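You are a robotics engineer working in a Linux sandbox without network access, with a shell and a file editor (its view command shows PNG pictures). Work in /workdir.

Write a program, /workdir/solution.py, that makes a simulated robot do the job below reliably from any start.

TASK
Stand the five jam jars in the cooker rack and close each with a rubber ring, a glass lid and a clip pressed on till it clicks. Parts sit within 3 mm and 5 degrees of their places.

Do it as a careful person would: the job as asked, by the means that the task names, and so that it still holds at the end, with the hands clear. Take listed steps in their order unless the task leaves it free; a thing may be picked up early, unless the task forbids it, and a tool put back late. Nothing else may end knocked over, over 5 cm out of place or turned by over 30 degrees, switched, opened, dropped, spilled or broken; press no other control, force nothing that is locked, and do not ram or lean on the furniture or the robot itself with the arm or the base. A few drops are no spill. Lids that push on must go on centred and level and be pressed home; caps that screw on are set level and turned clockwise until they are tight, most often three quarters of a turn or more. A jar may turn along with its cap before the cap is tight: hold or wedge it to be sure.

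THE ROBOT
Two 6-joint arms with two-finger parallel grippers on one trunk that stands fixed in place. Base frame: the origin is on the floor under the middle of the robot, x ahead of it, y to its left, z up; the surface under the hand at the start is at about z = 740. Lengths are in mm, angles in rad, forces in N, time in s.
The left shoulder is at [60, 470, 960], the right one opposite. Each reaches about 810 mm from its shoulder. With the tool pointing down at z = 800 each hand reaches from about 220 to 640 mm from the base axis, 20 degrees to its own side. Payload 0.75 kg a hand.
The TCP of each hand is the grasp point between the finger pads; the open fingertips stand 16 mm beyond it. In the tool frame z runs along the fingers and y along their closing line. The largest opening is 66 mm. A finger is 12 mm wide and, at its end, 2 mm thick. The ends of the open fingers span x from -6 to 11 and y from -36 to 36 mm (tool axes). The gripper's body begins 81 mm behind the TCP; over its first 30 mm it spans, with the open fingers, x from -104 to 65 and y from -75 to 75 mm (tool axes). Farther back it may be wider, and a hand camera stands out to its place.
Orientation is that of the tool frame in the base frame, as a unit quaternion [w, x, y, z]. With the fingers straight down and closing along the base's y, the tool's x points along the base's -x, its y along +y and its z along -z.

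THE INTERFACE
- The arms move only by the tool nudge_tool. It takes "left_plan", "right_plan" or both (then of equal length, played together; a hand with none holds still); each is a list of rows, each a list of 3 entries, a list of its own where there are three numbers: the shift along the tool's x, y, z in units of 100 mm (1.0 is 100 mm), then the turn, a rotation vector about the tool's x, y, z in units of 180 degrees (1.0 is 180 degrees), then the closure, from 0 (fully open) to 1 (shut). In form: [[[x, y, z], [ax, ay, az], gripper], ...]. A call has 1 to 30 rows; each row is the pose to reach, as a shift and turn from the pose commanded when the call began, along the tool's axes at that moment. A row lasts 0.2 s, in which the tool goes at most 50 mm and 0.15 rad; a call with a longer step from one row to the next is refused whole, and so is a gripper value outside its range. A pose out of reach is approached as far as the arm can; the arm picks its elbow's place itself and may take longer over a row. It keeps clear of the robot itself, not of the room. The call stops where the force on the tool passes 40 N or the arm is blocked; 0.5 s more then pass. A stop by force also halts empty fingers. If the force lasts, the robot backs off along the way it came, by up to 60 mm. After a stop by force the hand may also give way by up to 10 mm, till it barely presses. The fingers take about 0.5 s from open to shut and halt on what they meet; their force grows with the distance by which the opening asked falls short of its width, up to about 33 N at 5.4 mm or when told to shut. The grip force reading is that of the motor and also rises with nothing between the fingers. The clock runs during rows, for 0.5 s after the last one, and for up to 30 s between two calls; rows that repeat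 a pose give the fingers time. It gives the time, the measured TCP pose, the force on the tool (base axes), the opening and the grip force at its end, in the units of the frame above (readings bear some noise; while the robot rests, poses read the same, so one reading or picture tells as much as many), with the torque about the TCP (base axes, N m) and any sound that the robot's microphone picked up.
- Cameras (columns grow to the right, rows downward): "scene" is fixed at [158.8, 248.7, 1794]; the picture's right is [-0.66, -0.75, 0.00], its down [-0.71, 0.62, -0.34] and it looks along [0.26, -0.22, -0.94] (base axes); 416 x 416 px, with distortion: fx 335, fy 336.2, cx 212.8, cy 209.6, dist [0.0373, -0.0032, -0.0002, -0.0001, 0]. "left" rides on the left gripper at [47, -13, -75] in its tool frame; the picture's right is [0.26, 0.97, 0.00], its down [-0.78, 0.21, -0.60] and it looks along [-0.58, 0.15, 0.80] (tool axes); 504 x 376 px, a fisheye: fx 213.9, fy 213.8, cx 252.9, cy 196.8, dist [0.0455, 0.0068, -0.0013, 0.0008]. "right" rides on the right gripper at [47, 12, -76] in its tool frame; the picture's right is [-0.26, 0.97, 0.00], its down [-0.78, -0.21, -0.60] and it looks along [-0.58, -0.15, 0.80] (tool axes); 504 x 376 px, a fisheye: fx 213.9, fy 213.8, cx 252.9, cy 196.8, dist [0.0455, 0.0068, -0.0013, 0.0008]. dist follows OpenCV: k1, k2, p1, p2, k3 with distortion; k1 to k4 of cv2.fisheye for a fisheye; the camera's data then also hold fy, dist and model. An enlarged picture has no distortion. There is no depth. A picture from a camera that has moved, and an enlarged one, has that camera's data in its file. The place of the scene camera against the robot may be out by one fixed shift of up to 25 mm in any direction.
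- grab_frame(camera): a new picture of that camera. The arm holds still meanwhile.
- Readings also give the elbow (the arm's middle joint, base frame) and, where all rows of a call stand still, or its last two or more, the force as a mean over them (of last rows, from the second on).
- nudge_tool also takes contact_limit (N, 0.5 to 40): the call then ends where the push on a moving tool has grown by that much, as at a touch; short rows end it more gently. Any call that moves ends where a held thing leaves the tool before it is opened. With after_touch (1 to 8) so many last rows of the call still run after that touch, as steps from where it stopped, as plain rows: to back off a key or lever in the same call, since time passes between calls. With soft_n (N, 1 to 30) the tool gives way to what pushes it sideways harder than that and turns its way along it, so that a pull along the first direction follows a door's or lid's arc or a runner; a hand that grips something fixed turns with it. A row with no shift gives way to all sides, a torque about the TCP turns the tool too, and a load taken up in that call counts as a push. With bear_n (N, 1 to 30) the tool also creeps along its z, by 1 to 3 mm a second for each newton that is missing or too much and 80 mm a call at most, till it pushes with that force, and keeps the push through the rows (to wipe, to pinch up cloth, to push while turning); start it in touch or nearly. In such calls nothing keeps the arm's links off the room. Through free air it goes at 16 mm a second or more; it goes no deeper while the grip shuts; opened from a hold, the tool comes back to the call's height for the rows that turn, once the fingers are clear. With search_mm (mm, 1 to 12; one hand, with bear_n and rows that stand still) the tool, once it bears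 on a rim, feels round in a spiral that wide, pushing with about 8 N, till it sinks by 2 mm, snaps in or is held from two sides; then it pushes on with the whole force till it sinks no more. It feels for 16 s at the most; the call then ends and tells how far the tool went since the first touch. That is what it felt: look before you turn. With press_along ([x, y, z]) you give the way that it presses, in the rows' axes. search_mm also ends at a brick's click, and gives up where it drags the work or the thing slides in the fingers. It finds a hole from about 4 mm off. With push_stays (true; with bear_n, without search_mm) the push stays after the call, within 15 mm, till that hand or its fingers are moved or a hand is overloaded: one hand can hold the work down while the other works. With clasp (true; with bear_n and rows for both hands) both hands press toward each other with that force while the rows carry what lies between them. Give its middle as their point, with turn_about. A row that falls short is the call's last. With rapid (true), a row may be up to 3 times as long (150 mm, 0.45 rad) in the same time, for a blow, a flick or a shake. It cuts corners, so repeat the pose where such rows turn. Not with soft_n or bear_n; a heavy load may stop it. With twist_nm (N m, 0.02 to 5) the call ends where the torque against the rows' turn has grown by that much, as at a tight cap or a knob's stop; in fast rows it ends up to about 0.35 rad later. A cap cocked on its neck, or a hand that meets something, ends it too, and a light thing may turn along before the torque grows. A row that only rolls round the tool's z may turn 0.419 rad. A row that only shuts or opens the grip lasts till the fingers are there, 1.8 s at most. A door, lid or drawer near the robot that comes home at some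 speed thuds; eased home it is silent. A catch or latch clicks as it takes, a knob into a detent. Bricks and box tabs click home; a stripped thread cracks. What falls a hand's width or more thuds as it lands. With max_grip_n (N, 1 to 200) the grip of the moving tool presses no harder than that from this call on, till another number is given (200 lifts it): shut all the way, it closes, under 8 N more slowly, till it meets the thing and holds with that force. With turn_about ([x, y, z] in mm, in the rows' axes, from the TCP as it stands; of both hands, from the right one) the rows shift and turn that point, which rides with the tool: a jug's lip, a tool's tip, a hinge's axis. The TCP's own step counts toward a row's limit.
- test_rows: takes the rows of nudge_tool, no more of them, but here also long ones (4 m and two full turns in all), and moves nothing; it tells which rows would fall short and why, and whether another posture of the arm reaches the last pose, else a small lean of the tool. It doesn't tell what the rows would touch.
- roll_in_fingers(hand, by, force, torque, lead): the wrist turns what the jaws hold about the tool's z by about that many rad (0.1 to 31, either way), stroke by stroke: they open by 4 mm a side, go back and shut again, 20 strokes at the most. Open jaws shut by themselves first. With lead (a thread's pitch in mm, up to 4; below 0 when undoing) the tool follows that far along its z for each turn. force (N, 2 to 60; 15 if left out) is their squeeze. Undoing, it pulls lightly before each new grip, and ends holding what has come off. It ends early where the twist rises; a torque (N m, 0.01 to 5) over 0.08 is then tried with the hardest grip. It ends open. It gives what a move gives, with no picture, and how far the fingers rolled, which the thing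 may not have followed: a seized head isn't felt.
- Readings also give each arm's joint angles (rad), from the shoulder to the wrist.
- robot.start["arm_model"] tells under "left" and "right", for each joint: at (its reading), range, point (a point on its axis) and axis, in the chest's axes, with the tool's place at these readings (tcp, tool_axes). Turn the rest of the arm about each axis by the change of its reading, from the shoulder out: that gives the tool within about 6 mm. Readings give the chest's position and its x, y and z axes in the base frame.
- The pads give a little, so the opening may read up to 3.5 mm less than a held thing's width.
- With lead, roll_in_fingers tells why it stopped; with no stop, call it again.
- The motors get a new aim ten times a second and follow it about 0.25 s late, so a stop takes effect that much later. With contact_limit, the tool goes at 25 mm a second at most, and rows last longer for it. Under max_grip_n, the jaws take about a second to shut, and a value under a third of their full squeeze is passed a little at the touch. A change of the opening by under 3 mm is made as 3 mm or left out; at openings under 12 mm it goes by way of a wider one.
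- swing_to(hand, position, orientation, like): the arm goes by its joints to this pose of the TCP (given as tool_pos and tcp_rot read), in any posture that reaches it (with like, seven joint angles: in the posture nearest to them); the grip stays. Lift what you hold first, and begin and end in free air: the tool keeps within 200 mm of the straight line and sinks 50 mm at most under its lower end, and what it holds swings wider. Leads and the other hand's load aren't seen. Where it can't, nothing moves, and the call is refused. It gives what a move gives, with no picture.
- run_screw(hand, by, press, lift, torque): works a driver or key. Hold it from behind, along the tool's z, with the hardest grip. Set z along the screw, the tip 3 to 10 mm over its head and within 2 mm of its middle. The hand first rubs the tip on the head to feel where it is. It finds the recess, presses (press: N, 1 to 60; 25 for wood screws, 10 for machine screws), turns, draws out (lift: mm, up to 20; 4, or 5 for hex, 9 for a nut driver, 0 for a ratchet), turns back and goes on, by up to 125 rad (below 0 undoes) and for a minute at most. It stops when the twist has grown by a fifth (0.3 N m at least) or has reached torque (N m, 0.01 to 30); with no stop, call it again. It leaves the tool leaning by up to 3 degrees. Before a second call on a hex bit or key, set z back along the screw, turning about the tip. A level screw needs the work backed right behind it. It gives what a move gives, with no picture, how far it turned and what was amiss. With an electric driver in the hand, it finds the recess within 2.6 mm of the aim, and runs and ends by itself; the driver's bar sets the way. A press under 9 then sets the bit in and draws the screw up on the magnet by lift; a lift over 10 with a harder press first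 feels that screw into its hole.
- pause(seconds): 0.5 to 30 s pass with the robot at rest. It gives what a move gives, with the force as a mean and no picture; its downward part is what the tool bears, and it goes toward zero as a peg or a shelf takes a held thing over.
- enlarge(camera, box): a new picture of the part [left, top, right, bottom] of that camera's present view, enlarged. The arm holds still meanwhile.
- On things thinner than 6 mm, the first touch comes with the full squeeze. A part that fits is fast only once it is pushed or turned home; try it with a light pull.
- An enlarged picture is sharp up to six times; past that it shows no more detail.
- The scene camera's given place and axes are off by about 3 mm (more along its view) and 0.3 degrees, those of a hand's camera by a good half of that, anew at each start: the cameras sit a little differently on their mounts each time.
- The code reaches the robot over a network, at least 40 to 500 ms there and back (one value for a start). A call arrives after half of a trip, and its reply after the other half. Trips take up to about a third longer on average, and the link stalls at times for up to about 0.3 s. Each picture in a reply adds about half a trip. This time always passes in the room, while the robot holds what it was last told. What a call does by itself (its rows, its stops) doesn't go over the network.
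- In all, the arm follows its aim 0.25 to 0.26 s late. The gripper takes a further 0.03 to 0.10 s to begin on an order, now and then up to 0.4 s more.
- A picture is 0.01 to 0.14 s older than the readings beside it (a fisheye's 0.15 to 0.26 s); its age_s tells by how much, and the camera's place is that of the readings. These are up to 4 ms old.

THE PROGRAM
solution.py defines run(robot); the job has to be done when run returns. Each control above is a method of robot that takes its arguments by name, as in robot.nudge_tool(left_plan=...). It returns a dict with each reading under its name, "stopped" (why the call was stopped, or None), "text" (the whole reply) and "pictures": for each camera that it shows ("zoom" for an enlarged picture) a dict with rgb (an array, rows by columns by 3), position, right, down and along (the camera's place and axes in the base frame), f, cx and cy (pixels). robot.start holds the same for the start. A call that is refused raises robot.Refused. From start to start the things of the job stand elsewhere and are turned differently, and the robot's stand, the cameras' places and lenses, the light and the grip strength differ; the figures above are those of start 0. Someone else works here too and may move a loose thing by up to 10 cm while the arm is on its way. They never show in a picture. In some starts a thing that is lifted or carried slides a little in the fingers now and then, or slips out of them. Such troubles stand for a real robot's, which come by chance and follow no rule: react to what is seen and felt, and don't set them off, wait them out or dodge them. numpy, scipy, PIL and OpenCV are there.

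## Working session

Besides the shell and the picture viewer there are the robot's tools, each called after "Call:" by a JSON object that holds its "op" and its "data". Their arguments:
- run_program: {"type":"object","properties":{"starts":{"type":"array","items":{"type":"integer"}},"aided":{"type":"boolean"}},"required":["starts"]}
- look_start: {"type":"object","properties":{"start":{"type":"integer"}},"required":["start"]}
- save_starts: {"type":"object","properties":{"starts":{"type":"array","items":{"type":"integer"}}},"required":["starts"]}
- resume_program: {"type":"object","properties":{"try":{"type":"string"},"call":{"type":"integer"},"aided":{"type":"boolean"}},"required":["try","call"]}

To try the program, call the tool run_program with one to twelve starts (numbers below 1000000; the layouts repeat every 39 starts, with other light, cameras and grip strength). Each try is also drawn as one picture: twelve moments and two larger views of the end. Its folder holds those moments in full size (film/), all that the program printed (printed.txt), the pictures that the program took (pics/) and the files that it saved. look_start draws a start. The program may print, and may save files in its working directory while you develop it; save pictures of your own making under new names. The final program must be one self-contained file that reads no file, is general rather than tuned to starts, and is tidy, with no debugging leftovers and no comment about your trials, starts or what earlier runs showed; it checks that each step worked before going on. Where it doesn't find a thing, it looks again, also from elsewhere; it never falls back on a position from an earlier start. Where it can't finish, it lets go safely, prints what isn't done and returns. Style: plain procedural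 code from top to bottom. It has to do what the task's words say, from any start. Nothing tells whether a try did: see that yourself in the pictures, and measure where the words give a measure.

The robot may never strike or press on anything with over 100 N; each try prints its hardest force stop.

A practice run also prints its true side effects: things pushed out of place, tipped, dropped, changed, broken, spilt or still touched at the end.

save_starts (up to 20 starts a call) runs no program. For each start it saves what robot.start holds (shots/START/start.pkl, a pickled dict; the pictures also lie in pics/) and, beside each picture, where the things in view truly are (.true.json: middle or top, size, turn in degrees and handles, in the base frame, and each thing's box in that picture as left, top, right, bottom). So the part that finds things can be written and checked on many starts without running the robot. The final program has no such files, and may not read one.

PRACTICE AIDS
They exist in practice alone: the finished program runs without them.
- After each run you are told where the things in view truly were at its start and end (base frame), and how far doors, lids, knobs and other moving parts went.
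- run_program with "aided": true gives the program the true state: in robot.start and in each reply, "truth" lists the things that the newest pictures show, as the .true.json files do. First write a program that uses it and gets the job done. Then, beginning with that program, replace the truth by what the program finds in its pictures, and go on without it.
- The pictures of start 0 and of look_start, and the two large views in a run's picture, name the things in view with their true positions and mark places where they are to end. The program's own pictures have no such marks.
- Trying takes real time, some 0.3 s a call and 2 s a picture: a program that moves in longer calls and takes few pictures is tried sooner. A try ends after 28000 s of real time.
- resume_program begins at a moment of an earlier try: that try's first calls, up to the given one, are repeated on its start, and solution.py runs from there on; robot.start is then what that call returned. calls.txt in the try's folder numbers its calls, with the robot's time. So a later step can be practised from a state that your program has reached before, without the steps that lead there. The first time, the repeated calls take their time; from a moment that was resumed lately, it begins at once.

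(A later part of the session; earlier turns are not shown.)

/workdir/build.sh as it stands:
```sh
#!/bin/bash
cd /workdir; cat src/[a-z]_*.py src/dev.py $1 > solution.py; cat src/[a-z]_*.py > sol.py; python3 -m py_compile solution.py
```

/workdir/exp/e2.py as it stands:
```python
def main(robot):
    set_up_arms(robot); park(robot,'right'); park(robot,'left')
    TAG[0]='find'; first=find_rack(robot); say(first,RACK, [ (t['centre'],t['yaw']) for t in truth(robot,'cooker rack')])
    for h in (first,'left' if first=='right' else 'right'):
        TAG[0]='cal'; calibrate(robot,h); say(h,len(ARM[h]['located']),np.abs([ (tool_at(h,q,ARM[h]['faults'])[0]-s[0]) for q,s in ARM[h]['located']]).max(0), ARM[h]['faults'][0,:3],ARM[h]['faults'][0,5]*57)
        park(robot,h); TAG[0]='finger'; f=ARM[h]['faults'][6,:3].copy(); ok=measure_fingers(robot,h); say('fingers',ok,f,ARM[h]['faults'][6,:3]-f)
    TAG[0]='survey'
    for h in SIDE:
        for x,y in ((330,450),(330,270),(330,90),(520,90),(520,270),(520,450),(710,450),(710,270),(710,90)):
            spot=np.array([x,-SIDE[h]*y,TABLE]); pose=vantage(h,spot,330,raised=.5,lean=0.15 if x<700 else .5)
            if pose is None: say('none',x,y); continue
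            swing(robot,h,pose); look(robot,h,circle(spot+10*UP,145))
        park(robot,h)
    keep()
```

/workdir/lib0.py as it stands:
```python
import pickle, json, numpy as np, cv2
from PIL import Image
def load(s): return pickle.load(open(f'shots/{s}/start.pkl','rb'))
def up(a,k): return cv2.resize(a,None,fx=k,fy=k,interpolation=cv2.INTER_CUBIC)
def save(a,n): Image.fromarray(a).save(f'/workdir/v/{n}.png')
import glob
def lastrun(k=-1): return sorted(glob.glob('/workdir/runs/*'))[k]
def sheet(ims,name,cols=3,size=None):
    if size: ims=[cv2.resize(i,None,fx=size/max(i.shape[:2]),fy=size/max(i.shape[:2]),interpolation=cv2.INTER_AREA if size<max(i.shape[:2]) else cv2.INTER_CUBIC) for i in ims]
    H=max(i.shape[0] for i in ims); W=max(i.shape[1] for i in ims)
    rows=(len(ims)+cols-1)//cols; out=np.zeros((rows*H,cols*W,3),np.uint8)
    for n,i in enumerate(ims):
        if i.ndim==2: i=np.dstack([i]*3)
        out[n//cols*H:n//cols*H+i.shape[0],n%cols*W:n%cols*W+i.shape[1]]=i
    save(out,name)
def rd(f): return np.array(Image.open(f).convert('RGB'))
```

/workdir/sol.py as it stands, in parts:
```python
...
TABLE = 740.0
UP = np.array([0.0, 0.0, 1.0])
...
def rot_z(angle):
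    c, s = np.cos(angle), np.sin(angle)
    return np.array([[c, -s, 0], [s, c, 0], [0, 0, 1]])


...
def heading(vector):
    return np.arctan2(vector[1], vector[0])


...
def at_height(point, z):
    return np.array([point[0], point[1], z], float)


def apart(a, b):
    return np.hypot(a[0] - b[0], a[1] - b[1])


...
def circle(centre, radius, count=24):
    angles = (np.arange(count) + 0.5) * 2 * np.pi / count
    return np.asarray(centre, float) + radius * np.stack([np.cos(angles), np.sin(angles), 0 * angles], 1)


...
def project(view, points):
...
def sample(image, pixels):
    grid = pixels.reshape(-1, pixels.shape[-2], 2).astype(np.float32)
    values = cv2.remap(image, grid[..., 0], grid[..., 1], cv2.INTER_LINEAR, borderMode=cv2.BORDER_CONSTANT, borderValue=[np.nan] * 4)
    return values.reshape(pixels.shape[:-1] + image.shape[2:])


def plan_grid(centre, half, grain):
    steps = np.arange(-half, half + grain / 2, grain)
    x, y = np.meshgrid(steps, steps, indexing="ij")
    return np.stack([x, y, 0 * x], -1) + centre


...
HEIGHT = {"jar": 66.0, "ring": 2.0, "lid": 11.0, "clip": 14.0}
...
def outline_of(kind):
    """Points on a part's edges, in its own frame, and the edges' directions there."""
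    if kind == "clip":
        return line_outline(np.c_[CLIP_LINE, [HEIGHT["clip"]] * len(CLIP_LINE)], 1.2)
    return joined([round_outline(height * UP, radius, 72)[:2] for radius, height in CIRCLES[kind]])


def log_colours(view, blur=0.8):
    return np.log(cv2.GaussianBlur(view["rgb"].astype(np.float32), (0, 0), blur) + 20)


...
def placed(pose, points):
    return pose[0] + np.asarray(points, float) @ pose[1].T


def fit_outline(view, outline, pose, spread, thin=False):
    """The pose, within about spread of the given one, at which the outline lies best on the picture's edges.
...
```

Call:
{"op": "run_program", "data": {"starts": [6,0,3,1,16,17,19,9], "aided": true}}

```text
start 6: the program ran to its end; ended at 142 s after 131 calls; force stops 0; side effects: none; picture: runs/011_start6/film.png
truly, at the start (base frame, mm): cooker rack middle [467.0, 19.0, 761.0], turned -89.0 degrees; jam jar middle [480.0, 485.0, 773.0], turned -49.0 degrees; rubber ring middle [605.0, -162.0, 761.0], turned -68.0 degrees; glass lid middle [317.0, -168.0, 745.0], turned -137.0 degrees; jam jar middle [751.0, 328.0, 773.0], turned 145.0 degrees; rubber ring middle [609.0, -244.0, 761.0], turned -123.0 degrees; glass lid middle [430.0, -230.0, 745.0], turned -112.0 degrees; jam jar middle [555.0, 235.0, 773.0], turned 65.0 degrees; rubber ring middle [612.0, -333.0, 761.0], turned -83.0 degrees; glass lid middle [390.0, -327.0, 745.0], turned -131.0 degrees; jam jar middle [322.0, 236.0, 773.0], turned 9.0 degrees; rubber ring middle [528.0, -210.0, 761.0], turned -48.0 degrees; glass lid middle [310.0, -1.0, 745.0], turned 179.0 degrees; jam jar middle [444.0, 232.0, 773.0], turned 167.0 degrees; rubber ring middle [531.0, -292.0, 761.0], turned -103.0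 degrees; glass lid middle [288.0, -338.0, 745.0], turned -141.0 degrees
truly, at the end (base frame, mm): cooker rack middle [467.0, 19.0, 761.0], turned -89.0 degrees; jam jar middle [480.0, 485.0, 773.0], turned -49.0 degrees; rubber ring middle [605.0, -162.0, 761.0], turned -68.0 degrees; glass lid middle [317.0, -168.0, 745.0], turned -137.0 degrees; jam jar middle [751.0, 328.0, 773.0], turned 145.0 degrees; rubber ring middle [609.0, -244.0, 761.0], turned -123.0 degrees; glass lid middle [430.0, -230.0, 745.0], turned -112.0 degrees; jam jar middle [555.0, 235.0, 773.0], turned 65.0 degrees; rubber ring middle [612.0, -333.0, 761.0], turned -83.0 degrees; glass lid middle [390.0, -327.0, 745.0], turned -131.0 degrees; jam jar middle [322.0, 236.0, 773.0], turned 9.0 degrees; rubber ring middle [528.0, -210.0, 761.0], turned -48.0 degrees; glass lid middle [310.0, -1.0, 745.0], turned 179.0 degrees; jam jar middle [444.0, 232.0, 773.0], turned 167.0 degrees; rubber ring middle [531.0, -292.0, 761.0], turned -103.0 degrees; glass lid middle [288.0, -338.0, 745.0], turned -141.0 degrees

start 0: the program ran to its end; ended at 120 s after 131 calls; force stops 0; side effects: none; picture: runs/011_start0/film.png
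truly, at the start (base frame, mm): cooker rack middle [490.0, -32.0, 761.0], turned -98.0 degrees; jam jar middle [759.0, 385.0, 773.0], turned 24.0 degrees; rubber ring middle [592.0, -232.0, 761.0], turned -72.0 degrees; glass lid middle [424.0, -220.0, 745.0], turned -96.0 degrees; jam jar middle [630.0, 169.0, 773.0], turned 22.0 degrees; rubber ring middle [590.0, -315.0, 761.0], turned -127.0 degrees; glass lid middle [335.0, -422.0, 745.0], turned 117.0 degrees; jam jar middle [666.0, 344.0, 773.0], turned -50.0 degrees; rubber ring middle [586.0, -403.0, 761.0], turned -87.0 degrees; glass lid middle [685.0, -357.0, 745.0], turned -168.0 degrees; jam jar middle [454.0, 409.0, 773.0], turned -92.0 degrees; rubber ring middle [512.0, -274.0, 761.0], turned -52.0 degrees; glass lid middle [328.0, -246.0, 745.0], turned -140.0 degrees; jam jar middle [439.0, 215.0, 773.0], turned -105.0 degrees; rubber ring middle [509.0, -356.0, 761.0], turned -107.0 degrees; glass lid middle [378.0, -335.0, 745.0], turned -93.0 degrees
truly, at the end (base frame, mm): cooker rack middle [490.0, -32.0, 761.0], turned -98.0 degrees; jam jar middle [759.0, 385.0, 773.0], turned 24.0 degrees; rubber ring middle [592.0, -232.0, 761.0], turned -72.0 degrees; glass lid middle [424.0, -220.0, 745.0], turned -96.0 degrees; jam jar middle [630.0, 169.0, 773.0], turned 22.0 degrees; rubber ring middle [590.0, -315.0, 761.0], turned -127.0 degrees; glass lid middle [335.0, -422.0, 745.0], turned 117.0 degrees; jam jar middle [666.0, 344.0, 773.0], turned -50.0 degrees; rubber ring middle [586.0, -403.0, 761.0], turned -87.0 degrees; glass lid middle [685.0, -357.0, 745.0], turned -168.0 degrees; jam jar middle [454.0, 409.0, 773.0], turned -92.0 degrees; rubber ring middle [512.0, -274.0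, 761.0], turned -52.0 degrees; glass lid middle [328.0, -246.0, 745.0], turned -140.0 degrees; jam jar middle [439.0, 215.0, 773.0], turned -105.0 degrees; rubber ring middle [509.0, -356.0, 761.0], turned -107.0 degrees; glass lid middle [378.0, -335.0, 745.0], turned -93.0 degrees

start 3: the program ran to its end; ended at 117 s after 125 calls; force stops 0; side effects: none; picture: runs/011_start3/film.png
truly, at the start (base frame, mm): cooker rack middle [556.0, 98.0, 761.0], turned -106.0 degrees; jam jar middle [786.0, 409.0, 773.0], turned -129.0 degrees; rubber ring middle [643.0, -162.0, 761.0], turned -70.0 degrees; glass lid middle [463.0, -112.0, 745.0], turned -94.0 degrees; jam jar middle [626.0, 313.0, 773.0], turned -119.0 degrees; rubber ring middle [644.0, -244.0, 761.0], turned -125.0 degrees; glass lid middle [445.0, -210.0, 745.0], turned -86.0 degrees; jam jar middle [518.0, 352.0, 773.0], turned -72.0 degrees; rubber ring middle [644.0, -333.0, 761.0], turned -85.0 degrees; glass lid middle [381.0, -349.0, 745.0], turned -156.0 degrees; jam jar middle [655.0, 420.0, 773.0], turned 164.0 degrees; rubber ring middle [565.0, -207.0, 761.0], turned -50.0 degrees; glass lid middle [361.0, 1.0, 745.0], turned -152.0 degrees; jam jar middle [325.0, 260.0, 773.0], turned 141.0 degrees; rubber ring middle [565.0, -289.0, 761.0], turned -105.0 degrees; glass lid middle [364.0, -161.0, 745.0], turned 100.0 degrees
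truly, at the end (base frame, mm): cooker rack middle [556.0, 98.0, 761.0], turned -106.0 degrees; jam jar middle [786.0, 409.0, 773.0], turned -129.0 degrees; rubber ring middle [643.0, -162.0, 761.0], turned -70.0 degrees; glass lid middle [463.0, -112.0, 745.0], turned -94.0 degrees; jam jar middle [626.0, 313.0, 773.0], turned -119.0 degrees; rubber ring middle [644.0, -244.0, 761.0], turned -125.0 degrees; glass lid middle [445.0, -210.0, 745.0], turned -86.0 degrees; jam jar middle [518.0, 352.0, 773.0], turned -72.0 degrees; rubber ring middle [644.0, -333.0, 761.0], turned -85.0 degrees; glass lid middle [381.0, -349.0, 745.0], turned -156.0 degrees; jam jar middle [655.0, 420.0, 773.0], turned 164.0 degrees; rubber ring middle [565.0, -207.0, 761.0], turned -50.0 degrees; glass lid middle [361.0, 1.0, 745.0], turned -152.0 degrees; jam jar middle [325.0, 260.0, 773.0], turned 141.0 degrees; rubber ring middle [565.0, -289.0, 761.0], turned -105.0 degrees; glass lid middle [364.0, -161.0, 745.0], turned 100.0 degrees

start 1: the program ran to its end; ended at 116 s after 128 calls; force stops 0; side effects: none; picture: runs/011_start1/film.png
truly, at the start (base frame, mm): cooker rack middle [514.0, -61.0, 761.0], turned 180.0 degrees; jam jar middle [466.0, 303.0, 773.0], turned 131.0 degrees; rubber ring middle [587.0, -242.0, 761.0], turned -66.0 degrees; glass lid middle [377.0, -224.0, 745.0], turned -100.0 degrees; jam jar middle [553.0, 202.0, 773.0], turned -1.0 degrees; rubber ring middle [593.0, -324.0, 761.0], turned -121.0 degrees; glass lid middle [428.0, -300.0, 745.0], turned -90.0 degrees; jam jar middle [538.0, 426.0, 773.0], turned 166.0 degrees; rubber ring middle [599.0, -413.0, 761.0], turned -81.0 degrees; glass lid middle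 [400.0, -421.0, 745.0], turned -74.0 degrees; jam jar middle [324.0, 123.0, 773.0], turned 61.0 degrees; rubber ring middle [512.0, -292.0, 761.0], turned -46.0 degrees; glass lid middle [271.0, -198.0, 745.0], turned 56.0 degrees; jam jar middle [368.0, 249.0, 773.0], turned 90.0 degrees; rubber ring middle [517.0, -374.0, 761.0], turned -101.0 degrees; glass lid middle [311.0, -433.0, 745.0], turned -8.0 degrees
truly, at the end (base frame, mm): cooker rack middle [514.0, -61.0, 761.0], turned 180.0 degrees; jam jar middle [466.0, 303.0, 773.0], turned 131.0 degrees; rubber ring middle [587.0, -242.0, 761.0], turned -66.0 degrees; glass lid middle [377.0, -224.0, 745.0], turned -100.0 degrees; jam jar middle [553.0, 202.0, 773.0], turned -1.0 degrees; rubber ring middle [593.0, -324.0, 761.0], turned -121.0 degrees; glass lid middle [428.0, -300.0, 745.0], turned -90.0 degrees; jam jar middle [538.0, 426.0, 773.0], turned 166.0 degrees; rubber ring middle [599.0, -413.0, 761.0], turned -81.0 degrees; glass lid middle [400.0, -421.0, 745.0], turned -74.0 degrees; jam jar middle [324.0, 123.0, 773.0], turned 61.0 degrees; rubber ring middle [512.0, -292.0, 761.0], turned -46.0 degrees; glass lid middle [271.0, -198.0, 745.0], turned 56.0 degrees; jam jar middle [368.0, 249.0, 773.0], turned 90.0 degrees; rubber ring middle [517.0, -374.0, 761.0], turned -101.0 degrees; glass lid middle [311.0, -433.0, 745.0], turned -8.0 degrees

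start 16: the program ran to its end; ended at 164 s after 131 calls; force stops 0; side effects: none; picture: runs/011_start16/film.png
truly, at the start (base frame, mm): cooker rack middle [487.0, -36.0, 761.0], turned 94.0 degrees; jam jar middle [476.0, 441.0, 773.0], turned 173.0 degrees; rubber ring middle [594.0, -249.0, 761.0], turned -66.0 degrees; glass lid middle [261.0, -120.0, 745.0], turned 130.0 degrees; jam jar middle [704.0, 286.0, 773.0], turned -165.0 degrees; rubber ring middle [600.0, -331.0, 761.0], turned -121.0 degrees; glass lid middle [428.0, -300.0, 745.0], turned -90.0 degrees; jam jar middle [580.0, 359.0, 773.0], turned -20.0 degrees; rubber ring middle [605.0, -419.0, 761.0], turned -81.0 degrees; glass lid middle [329.0, -339.0, 745.0], turned -98.0 degrees; jam jar middle [497.0, 226.0, 773.0], turned 43.0 degrees; rubber ring middle [519.0, -298.0, 761.0], turned -46.0 degrees; glass lid middle [313.0, -220.0, 745.0], turned -64.0 degrees; jam jar middle [605.0, 223.0, 773.0], turned -46.0 degrees; rubber ring middle [523.0, -380.0, 761.0], turned -101.0 degrees; glass lid middle [302.0, -444.0, 745.0], turned 178.0 degrees
truly, at the end (base frame, mm): cooker rack middle [487.0, -36.0, 761.0], turned 94.0 degrees; jam jar middle [476.0, 441.0, 773.0], turned 173.0 degrees; rubber ring middle [594.0, -249.0, 761.0], turned -66.0 degrees; glass lid middle [261.0, -120.0, 745.0], turned 130.0 degrees; jam jar middle [704.0, 286.0, 773.0], turned -165.0 degrees; rubber ring middle [600.0, -331.0, 761.0], turned -121.0 degrees; glass lid middle [428.0, -300.0, 745.0], turned -90.0 degrees; jam jar middle [580.0, 359.0, 773.0], turned -20.0 degrees; rubber ring middle [605.0, -419.0, 761.0], turned -81.0 degrees; glass lid middle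 [329.0, -339.0, 745.0], turned -98.0 degrees; jam jar middle [497.0, 226.0, 773.0], turned 43.0 degrees; rubber ring middle [519.0, -298.0, 761.0], turned -46.0 degrees; glass lid middle [313.0, -220.0, 745.0], turned -64.0 degrees; jam jar middle [605.0, 223.0, 773.0], turned -46.0 degrees; rubber ring middle [523.0, -380.0, 761.0], turned -101.0 degrees; glass lid middle [302.0, -444.0, 745.0], turned 178.0 degrees

start 17: the program ran to its end; ended at 114 s after 128 calls; force stops 0; side effects: none; picture: runs/011_start17/film.png
truly, at the start (base frame, mm): cooker rack middle [445.0, -93.0, 761.0], turned -94.0 degrees; jam jar middle [410.0, 311.0, 773.0], turned -129.0 degrees; rubber ring middle [535.0, -315.0, 761.0], turned -72.0 degrees; glass lid middle [257.0, -259.0, 745.0], turned 104.0 degrees; jam jar middle [619.0, 230.0, 773.0], turned 23.0 degrees; rubber ring middle [532.0, -398.0, 761.0], turned -127.0 degrees; glass lid middle [250.0, -150.0, 745.0], turned -84.0 degrees; jam jar middle [305.0, 282.0, 773.0], turned 68.0 degrees; rubber ring middle [528.0, -486.0, 761.0], turned -87.0 degrees; glass lid middle [346.0, -389.0, 745.0], turned -3.0 degrees; jam jar middle [500.0, 428.0, 773.0], turned -155.0 degrees; rubber ring middle [455.0, -356.0, 761.0], turned -52.0 degrees; glass lid middle [247.0, -355.0, 745.0], turned -16.0 degrees; jam jar middle [424.0, 142.0, 773.0], turned -120.0 degrees; rubber ring middle [450.0, -439.0, 761.0], turned -107.0 degrees; glass lid middle [294.0, -473.0, 745.0], turned -142.0 degrees
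truly, at the end (base frame, mm): cooker rack middle [445.0, -93.0, 761.0], turned -94.0 degrees; jam jar middle [410.0, 311.0, 773.0], turned -129.0 degrees; rubber ring middle [535.0, -315.0, 761.0], turned -72.0 degrees; glass lid middle [257.0, -259.0, 745.0], turned 104.0 degrees; jam jar middle [619.0, 230.0, 773.0], turned 23.0 degrees; rubber ring middle [532.0, -398.0, 761.0], turned -127.0 degrees; glass lid middle [250.0, -150.0, 745.0], turned -84.0 degrees; jam jar middle [305.0, 282.0, 773.0], turned 68.0 degrees; rubber ring middle [528.0, -486.0, 761.0], turned -87.0 degrees; glass lid middle [346.0, -389.0, 745.0], turned -3.0 degrees; jam jar middle [500.0, 428.0, 773.0], turned -155.0 degrees; rubber ring middle [455.0, -356.0, 761.0], turned -52.0 degrees; glass lid middle [247.0, -355.0, 745.0], turned -16.0 degrees; jam jar middle [424.0, 142.0, 773.0], turned -120.0 degrees; rubber ring middle [450.0, -439.0, 761.0], turned -107.0 degrees; glass lid middle [294.0, -473.0, 745.0], turned -142.0 degrees

start 19: the program ran to its end; ended at 151 s after 131 calls; force stops 0; side effects: none; picture: runs/011_start19/film.png
truly, at the start (base frame, mm): cooker rack middle [459.0, -35.0, 761.0], turned 0.0 degrees; jam jar middle [576.0, 318.0, 773.0], turned -105.0 degrees; rubber ring middle [593.0, -207.0, 761.0], turned -70.0 degrees; glass lid middle [428.0, -214.0, 745.0], turned -90.0 degrees; jam jar middle [592.0, 151.0, 773.0], turned 6.0 degrees; rubber ring middle [593.0, -289.0, 761.0], turned -125.0 degrees; glass lid middle [347.0, -285.0, 745.0], turned -91.0 degrees; jam jar middle [476.0, 292.0, 773.0], turned 126.0 degrees; rubber ring middle [593.0, -378.0, 761.0], turned -85.0 degrees; glass lid middle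 [707.0, -386.0, 745.0], turned 133.0 degrees; jam jar middle [298.0, 236.0, 773.0], turned -88.0 degrees; rubber ring middle [514.0, -251.0, 761.0], turned -50.0 degrees; glass lid middle [318.0, -200.0, 745.0], turned 159.0 degrees; jam jar middle [297.0, 152.0, 773.0], turned 95.0 degrees; rubber ring middle [514.0, -334.0, 761.0], turned -105.0 degrees; glass lid middle [337.0, -405.0, 745.0], turned -12.0 degrees
truly, at the end (base frame, mm): cooker rack middle [459.0, -35.0, 761.0], turned 0.0 degrees; jam jar middle [576.0, 318.0, 773.0], turned -105.0 degrees; rubber ring middle [593.0, -207.0, 761.0], turned -70.0 degrees; glass lid middle [428.0, -214.0, 745.0], turned -90.0 degrees; jam jar middle [592.0, 151.0, 773.0], turned 6.0 degrees; rubber ring middle [593.0, -289.0, 761.0], turned -125.0 degrees; glass lid middle [347.0, -285.0, 745.0], turned -91.0 degrees; jam jar middle [476.0, 292.0, 773.0], turned 126.0 degrees; rubber ring middle [593.0, -378.0, 761.0], turned -85.0 degrees; glass lid middle [707.0, -386.0, 745.0], turned 133.0 degrees; jam jar middle [298.0, 236.0, 773.0], turned -88.0 degrees; rubber ring middle [514.0, -251.0, 761.0], turned -50.0 degrees; glass lid middle [318.0, -200.0, 745.0], turned 159.0 degrees; jam jar middle [297.0, 152.0, 773.0], turned 95.0 degrees; rubber ring middle [514.0, -334.0, 761.0], turned -105.0 degrees; glass lid middle [337.0, -405.0, 745.0], turned -12.0 degrees

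start 9: the program ran to its end; ended at 141 s after 125 calls; force stops 0; side effects: none; picture: runs/011_start9/film.png
truly, at the start (base frame, mm): cooker rack middle [473.0, 123.0, 761.0], turned -89.0 degrees; jam jar middle [298.0, 482.0, 773.0], turned -42.0 degrees; rubber ring middle [605.0, -88.0, 761.0], turned -72.0 degrees; glass lid middle [306.0, 86.0, 745.0], turned -27.0 degrees; jam jar middle [600.0, 374.0, 773.0], turned -87.0 degrees; rubber ring middle [603.0, -170.0, 761.0], turned -127.0 degrees; glass lid middle [404.0, -85.0, 745.0], turned 95.0 degrees; jam jar middle [362.0, 391.0, 773.0], turned 18.0 degrees; rubber ring middle [599.0, -259.0, 761.0], turned -87.0 degrees; glass lid middle [429.0, -268.0, 745.0], turned -102.0 degrees; jam jar middle [408.0, 484.0, 773.0], turned 131.0 degrees; rubber ring middle [526.0, -129.0, 761.0], turned -52.0 degrees; glass lid middle [316.0, -66.0, 745.0], turned 3.0 degrees; jam jar middle [442.0, 326.0, 773.0], turned -88.0 degrees; rubber ring middle [522.0, -211.0, 761.0], turned -107.0 degrees; glass lid middle [338.0, -284.0, 745.0], turned 93.0 degrees
truly, at the end (base frame, mm): cooker rack middle [473.0, 123.0, 761.0], turned -89.0 degrees; jam jar middle [298.0, 482.0, 773.0], turned -42.0 degrees; rubber ring middle [605.0, -88.0, 761.0], turned -72.0 degrees; glass lid middle [306.0, 86.0, 745.0], turned -27.0 degrees; jam jar middle [600.0, 374.0, 773.0], turned -87.0 degrees; rubber ring middle [603.0, -170.0, 761.0], turned -127.0 degrees; glass lid middle [404.0, -85.0, 745.0], turned 95.0 degrees; jam jar middle [362.0, 391.0, 773.0], turned 18.0 degrees; rubber ring middle [599.0, -259.0, 761.0], turned -87.0 degrees; glass lid middle [429.0, -268.0,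 745.0], turned -102.0 degrees; jam jar middle [408.0, 484.0, 773.0], turned 131.0 degrees; rubber ring middle [526.0, -129.0, 761.0], turned -52.0 degrees; glass lid middle [316.0, -66.0, 745.0], turned 3.0 degrees; jam jar middle [442.0, 326.0, 773.0], turned -88.0 degrees; rubber ring middle [522.0, -211.0, 761.0], turned -107.0 degrees; glass lid middle [338.0, -284.0, 745.0], turned 93.0 degrees
```

```bash
cd /workdir; for s in 6 0 3 1 16 17 19 9; do echo == $s; cut -c1-200 runs/011_start$s/out.txt; done; cat > t2.py <<'E'
import pickle,sys
from sol import *
from lib0 import *
def mosaic(V,z=TABLE+5,grain=1.5):
    x,y=np.meshgrid(np.arange(900,160,-grain),np.arange(620,-620,-grain),indexing='ij'); G=np.stack([x,y,0*x+z],-1)
    S=np.zeros(G.shape); W=np.zeros(x.shape)
    for v in V:
        px=project(v,G); im=sample(cv2.GaussianBlur(v['rgb'].astype(np.float32),(0,0),.8),px); w=np.exp(-((px-252)**2).sum(-1)/2/50**2)*np.isfinite(im[...,0])
        S+=np.nan_to_num(im)*w[...,None]; W+=w
    return np.uint8(S/(W[...,None]+1e-30))
if __name__=='__main__':
    ims=[mosaic([v for v in pickle.load(open(f'runs/011_start{s}/views.pkl','rb')) if v['tag']=='survey']) for s in (6,0,3,1,16,17,19,9)]
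    sheet(ims,'a',2)
E
OMP_NUM_THREADS=1 timeout 500 python3 t2.py
```

```text
== 6
[7] left {'centre': array([454.2,  20.2, 748. ]), 'yaw': np.float64(-1.5009831567151235)} [([467.0, 19.0, 761.0], -89.0)]
[37] left 10 [0.1 0.2 0.3] [-43.2 -28.6  -0.4] 2.42
[40] fingers True [-1.2 -0.6  0.3] [ 1.1  0.5 -1.8]
[70] right 10 [0.2 0.1 0.2] [ 16.  -22.1   1.3] 3.54
[73] fingers True [ 0.6  0.5 -1.2] [-0.7 -0.5  1.8]
[131] kept state
[131] real 108.32 cpu 3.81
== 0
[7] left {'centre': array([477.7, -21.4, 748. ]), 'yaw': np.float64(-1.710422666954443)} [([490.0, -32.0, 761.0], -98.0)]
[37] left 10 [0.3 0.2 0.3] [-20.8   8.3   1.6] -0.44
[40] fingers True [ 0.6  1.7 -0.8] [-0.7 -1.9  1.3]
[70] right 10 [0.2 0.3 0.3] [-14.1   9.9  -0.4] -0.11
[73] fingers True [ 0.8  1.4 -0.9] [-0.7 -1.3  1.2]
[131] kept state
[131] real 98.47 cpu 3.84
== 3
[7] left {'centre': array([533.1, 109.4, 748. ]), 'yaw': np.float64(-1.8500490071139892)} [([556.0, 98.0, 761.0], -106.0)]
[37] left 10 [0.3 0.2 0.2] [-28.9  11.5  -1.2] -1.1
[40] fingers True [-2.   0.3 -0.5] [ 2.  -0.2  0.6]
[64] right 8 [0.1 0.3 0.2] [-37.1  18.3  -1. ] -0.17
[67] fingers True [-2.7 -0.2  1.3] [ 2.8  0.3 -2.7]
[125] kept state
[125] real 91.95 cpu 3.45
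== 1
[7] left {'centre': array([510.6, -62.9, 748. ]), 'yaw': np.float64(-1.9198621771937625)} [([514.0, -61.0, 761.0], 180.0)]
[34] left 9 [0.1 0.2 0.1] [11.5 11.5 -0.4] -2.06
[37] fingers True [ 0.8 -0.3 -1.4] [-0.9  0.1  3.2]
[67] right 10 [0.2 0.3 0.2] [-15.    8.1   1. ] -2.34
[70] fingers True [-1.3 -1.  -1.6] [1.3 1.1 3. ]
[128] kept state
[128] real 95.41 cpu 3.62
== 16
[7] left {'centre': array([487.2, -18.6, 748. ]), 'yaw': np.float64(-2.129301687433082)} [([487.0, -36.0, 761.0], 94.0)]
[37] left 10 [0.2 0.1 0.2] [-6.1 21.4 -0.8] 0.28
[40] fingers True [ 0.6  0.1 -0.1] [-0.6  0.   0.1]
[70] right 10 [0.2 0.1 0.2] [-2.6 23.  -1. ] 0.18
[73] fingers True [-3.  -0.   1.3] [ 3.   0.1 -4.2]
[131] kept state
[131] real 111.47 cpu 3.87
== 17
[7] left {'centre': array([446.7, -67.6, 748. ]), 'yaw': np.float64(-1.5707963267948966)} [([445.0, -93.0, 761.0], -94.0)]
[34] left 9 [0.3 0.1 0.2] [-44.3  -1.8  -0.2] 4.64
[37] fingers True [-2.  -1.  -0.9] [1.9 0.8 1.6]
[67] right 10 [0.1 0.2 0.2] [28.6  0.4 -0.8] 3.52
[70] fingers True [-0.4  0.3  1.1] [ 0.4 -0.4 -3.7]
[128] kept state
[128] real 95.52 cpu 3.65
== 19
[7] left {'centre': array([464.9, -35.4, 748. ]), 'yaw': np.float64(-1.2217304763960306)} [([459.0, -35.0, 761.0], 0.0)]
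[37] left 10 [0.4 0.3 0.2] [ -7.8 -13.7   0. ] 2.24
[40] fingers True [-3.4 -1.9 -0.5] [ 3.6  2.  -0.4]
[70] right 10 [0.2 0.3 0.2] [ 16.4 -15.4  -1.1] 0.84
[73] fingers True [-1.2 -3.5  0.4] [ 1.2  3.8 -2.2]
[131] kept state
[131] real 105.99 cpu 3.76
== 9
[7] left {'centre': array([456.3, 129.9, 748. ]), 'yaw': np.float64(-1.5009831567151235)} [([473.0, 123.0, 761.0], -89.0)]
[37] left 10 [0.3 0.2 0.2] [-41.  -18.2   0.9] 2.83
[40] fingers True [-1.6  1.9 -0.7] [ 1.7 -1.9  0.8]
[64] right 8 [0.3 0.3 0.1] [ 24.  -16.5   0.6] 3.16
[67] fingers True [-0.8 -0.7 -0.4] [1.  0.8 1.3]
[125] kept state
[125] real 100.13 cpu 3.53
```

View /workdir/v/a.png

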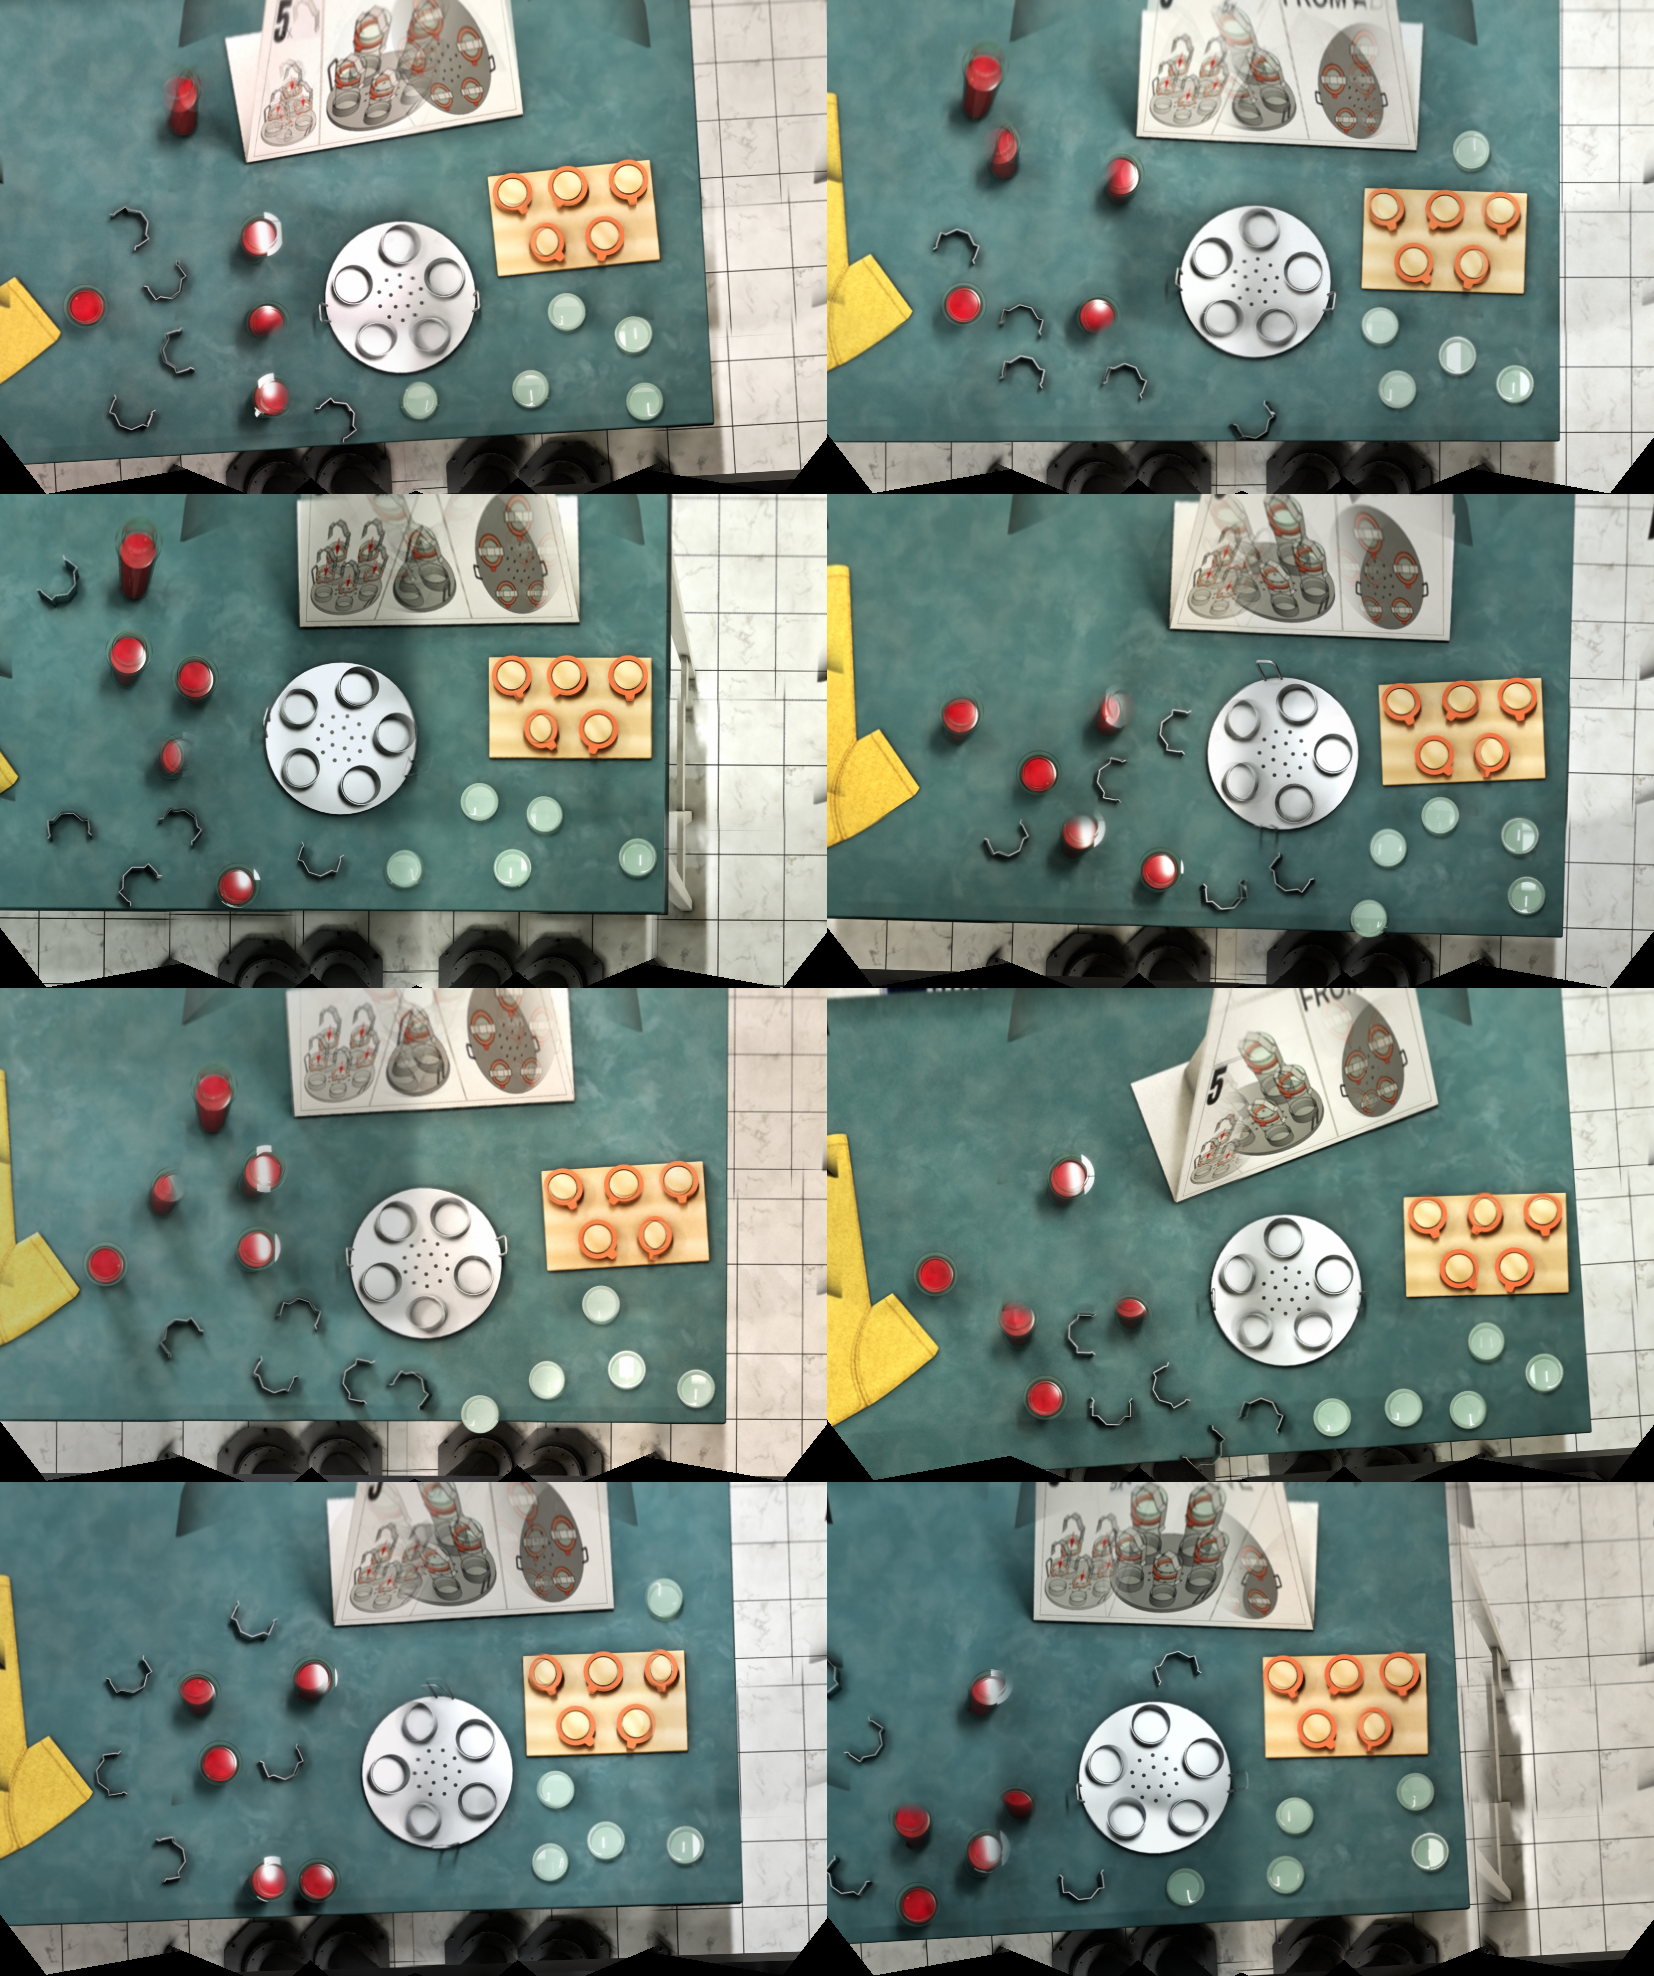

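```bash
cd /workdir && cat >> src/c_parts.py <<'E'


def edge_directions(plan):
    """For each cell, how clearly an edge runs there and which way, as a vector at twice its normal's angle."""
    gx, gy = (np.nan_to_num(cv2.Sobel(plan, cv2.CV_32F, k, 1 - k) / 8).reshape(plan.shape[:2] + (-1,)) for k in (0, 1))
    xx, yy, xy = (cv2.GaussianBlur(g.mean(2), (0, 0), 0.8) for g in (gx * gx, gy * gy, gx * gy))
    return np.stack([xx - yy, 2 * xy]) / (xx + yy + 0.02 ** 2)


def outline_match(directions, points, along, grain):
    """How well the edges agree with the outline, for each place of its origin."""
    middle = int(40 / grain)
    kernels = np.zeros((2, 2 * middle + 1, 2 * middle + 1), np.float32)
    cells = tuple(np.round(points[:, :2].T / grain).astype(int) + middle)
    np.add.at(kernels[0], cells, along[:, 1] ** 2 - along[:, 0] ** 2)
    np.add.at(kernels[1], cells, -2 * along[:, 0] * along[:, 1])
    return sum(cv2.filter2D(d, -1, k, borderType=cv2.BORDER_CONSTANT) for d, k in zip(directions, kernels)) / len(points)


def tints(view, points):
    """Redness, greenness against blue, and brightness at these points, as logarithms."""
    r, g, b = np.nan_to_num(sample(log_colours(view), project(view, points)[None])[0]).T
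    return r - g, g - b, (r + g + b) / 3


def has_colour(view, kind, pose):
    if kind == "jar":
        return np.mean(tints(view, placed(pose, np.vstack([circle(49 * UP, r) for r in (10, 15, 20)])))[0] > 0.4) > 0.35
    if kind == "ring":
        return np.mean(tints(view, placed(pose, circle(2 * UP, 24.6)))[0] > 0.35) > 0.6
    if kind == "lid":
        red, green, _ = tints(view, placed(pose, np.vstack([circle(10 * UP, r) for r in (8, 16, 23)])))
        return np.mean((red < -0.03) & (green > 0.015)) > 0.55
    return True


def tab_turned(view, pose):
    """A ring's pose, turned so that its x axis points along the tab, or None if no tab shows."""
    outward = circle(0 * UP, 1, 180)
    red = np.mean([tints(view, placed(pose, 2 * UP + r * outward))[0] for r in (31, 32.5, 34)], 0)
    orange = np.median(tints(view, placed(pose, circle(2 * UP, 24.6)))[0])
    like = np.clip(1 - abs(red - orange) / 0.3, 0, 1)
    fit = sum(np.roll(like, k) * (1 if abs(k) <= 4 else -0.4 * (abs(k) > 6)) for k in range(-11, 12))
    return (pose[0], pose[1] @ rot_z(heading(outward[fit.argmax()]))) if fit.max() > 3.5 else None


def spot(view, kind, near, within, most=4):
    """Parts of a kind that rest at about near's height within this distance: (quality, pose), the best first."""
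    grain, found = 1.3, []
    grid = plan_grid(near, within + 36, grain)
    pixel_size = np.linalg.norm(near - view["place"]) / view["f"]
    points, along = outline_of(kind)
    if kind == "clip":
        grey = log_colours(view, 0.6).mean(2)
        ridges = cv2.morphologyEx(grey, cv2.MORPH_TOPHAT, np.ones((int(1.2 / pixel_size) * 2 + 3,) * 2))
        plan = sample(cv2.GaussianBlur(ridges, (0, 0), 0.7 / pixel_size), project(view, grid + HEIGHT[kind] * UP))
        directions, yaws = edge_directions(plan), np.radians(np.arange(0, 360, 6))
        scores = np.array([outline_match(directions, points @ rot_z(yaw).T, along @ rot_z(yaw).T, grain) for yaw in yaws])
    else:
        image, yaws = log_colours(view, max(0.8, 0.5 / pixel_size)), [0.0]
        scores = np.mean([outline_match(edge_directions(sample(image, project(view, grid + points[k, 2] * UP))),
                                        points[k:k + 72], along[k:k + 72], grain) for k in (0, 72)], 0)[None]
    best = scores.max(0) * (np.linalg.norm(grid - near, axis=2) < within)
    peaks = np.argwhere((best == cv2.dilate(best, np.ones((13, 13)))) & (best > 0.22))
    for cell in map(tuple, peaks[np.argsort(-best[tuple(peaks.T)])][:3 * most]):
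        pose = grid[cell], rot_z(yaws[scores[(slice(None),) + cell].argmax()])
        if len(found) < most and has_colour(view, kind, pose) and all(apart(pose[0], other[0]) > 30 for _, other in found):
            pose, quality = fit_outline(view, (points, along), pose, [2.5, 2.5, 0, 0, 0, 0.09 * (kind == "clip")], kind == "clip")
            if quality > 0.5:
                found.append((quality, pose))
    return sorted(found, key=lambda entry: -entry[0])
E
./build.sh exp/e2.py; cat > t3.py <<'E'
import pickle,sys,time,json,glob
from sol import *
from lib0 import *
from t2 import mosaic
np.set_printoptions(precision=2,suppress=True,linewidth=200)
FL={'jar':TABLE,'lid':TABLE,'clip':TABLE,'ring':TABLE+20}
ims=[]
for s in map(int,sys.argv[1:]):
    V=[v for v in pickle.load(open(f'runs/011_start{s}/views.pkl','rb')) if v['tag']=='survey']; t=time.time()
    im=mosaic(V)
    for kind in FL:
        cl=[]
        for v in V:
            d=v['axes'][:,2]; c=v['place']+d*(TABLE-v['place'][2])/d[2]
            for q,p in spot(v,kind,at_height(c,FL[kind]),170,6):
                if kind=='ring':
                    p2=tab_turned(v,p); p=p2 or p
                for c_ in cl:
                    if apart(c_[0][1][0],p[0])<15: c_.append((q,p)); break
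                else: cl.append([(q,p)])
        cl.sort(key=lambda c:-max(q for q,p in c))
        print(s,kind,' | '.join(f"{c[0][1][0][0]:.0f},{c[0][1][0][1]:.0f} "+','.join(f'{q*100:.0f}' for q,p in c)+f" s{np.ptp([p[0] for q,p in c],axis=0).max():.1f}"+(' y'+','.join(f'{np.degrees(heading(p[1][:,0])):.0f}' for q,p in c) if kind in ('ring',) else '') for c in cl))
    print(time.time()-t)
E
(OMP_NUM_THREADS=1 timeout 550 python3 t3.py 6 0 3 1 > /tmp/a.txt &  OMP_NUM_THREADS=1 timeout 550 python3 t3.py 16 17 19 9 > /tmp/b.txt; wait); cat /tmp/a.txt /tmp/b.txt
```

```text
6 jar 438,485 86 s0.0 | 595,-320 86 s0.0 | 671,339 67 s0.0 | 675,357 59 s0.0 | 499,-289 57 s0.0 | 483,255 54 s0.0
6 lid 432,-231 89 s0.0
16 jar 483,-371 86 s0.0 | 479,-283 84 s0.0 | 605,241 74 s0.0 | 477,460 72 s0.0 | 663,303 72 s0.0 | 461,254 69 s0.0 | 441,456 66 s0.0
16 lid 426,-281 85 s0.0 | 405,173 61 s0.0 | 957,117 53 s0.0 | 940,-222 50 s0.0Traceback (most recent call last):
  File "/workdir/t3.py", line 15, in <module>
    for q,p in spot(v,kind,at_height(c,FL[kind]),170,6):
               ~~~~^^^^^^^^^^^^^^^^^^^^^^^^^^^^^^^^^^^^
  File "/workdir/sol.py", line 631, in spot
    scores = np.array([outline_match(directions, points @ rot_z(yaw).T, along @ rot_z(yaw).T, grain) for yaw in yaws])
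                       ~~~~~~~~~~~~~^^^^^^^^^^^^^^^^^^^^^^^^^^^^^^^^^^^^^^^^^^^^^^^^^^^^^^^^^^^^^^^^
  File "/workdir/sol.py", line 588, in outline_match
    np.add.at(kernels[0], cells, along[:, 1] ** 2 - along[:, 0] ** 2)
    ~~~~~~~~~^^^^^^^^^^^^^^^^^^^^^^^^^^^^^^^^^^^^^^^^^^^^^^^^^^^^^^^^
IndexError: index 61 is out of bounds for axis 0 with size 61
Traceback (most recent call last):
  File "/workdir/t3.py", line 15, in <module>
    for q,p in spot(v,kind,at_height(c,FL[kind]),170,6):
               ~~~~^^^^^^^^^^^^^^^^^^^^^^^^^^^^^^^^^^^^
  File "/workdir/sol.py", line 631, in spot
    scores = np.array([outline_match(directions, points @ rot_z(yaw).T, along @ rot_z(yaw).T, grain) for yaw in yaws])
                       ~~~~~~~~~~~~~^^^^^^^^^^^^^^^^^^^^^^^^^^^^^^^^^^^^^^^^^^^^^^^^^^^^^^^^^^^^^^^^
  File "/workdir/sol.py", line 588, in outline_match
    np.add.at(kernels[0], cells, along[:, 1] ** 2 - along[:, 0] ** 2)
    ~~~~~~~~~^^^^^^^^^^^^^^^^^^^^^^^^^^^^^^^^^^^^^^^^^^^^^^^^^^^^^^^^
IndexError: index 61 is out of bounds for axis 0 with size 61
```

```bash
cd /workdir && sed -i 's/middle = int(40 \/ grain)/middle = int(44 \/ grain)/' src/c_parts.py && ./build.sh exp/e2.py && cat > t4.py <<'E'
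import pickle,sys,time,json,glob
from sol import *
from lib0 import *
V=[v for v in pickle.load(open(f'runs/011_start6/views.pkl','rb')) if v['tag']=='survey']
ims=[]
for v,kind in ((V[1],'jar'),(V[10],'lid')):
    d=v['axes'][:,2]; c=v['place']+d*(TABLE-v['place'][2])/d[2]; grain=1.3; grid=plan_grid(c,206,grain); points,along=outline_of(kind)
    image=log_colours(v); print(c,v['f'])
    pl=sample(image, project(v, grid + points[0, 2] * UP)); D=edge_directions(pl)
    sc=outline_match(D,points[:72],along[:72],grain); print(sc.max(),np.abs(D).max())
    ims+=[np.uint8(np.clip(np.exp(np.nan_to_num(pl))-20,0,255)),np.uint8(np.hypot(*D)*255),np.uint8(np.clip(sc,0,1)*255)]
sheet(ims,'a',3)
E
OMP_NUM_THREADS=1 python3 t4.py
```

```text
[539.8827532 183.5082184 740.       ] 345.4
0.8574381 0.9966161
[ 536.2802792  -185.29959721  740.        ] 345.3
0.98130536 0.99684644
```

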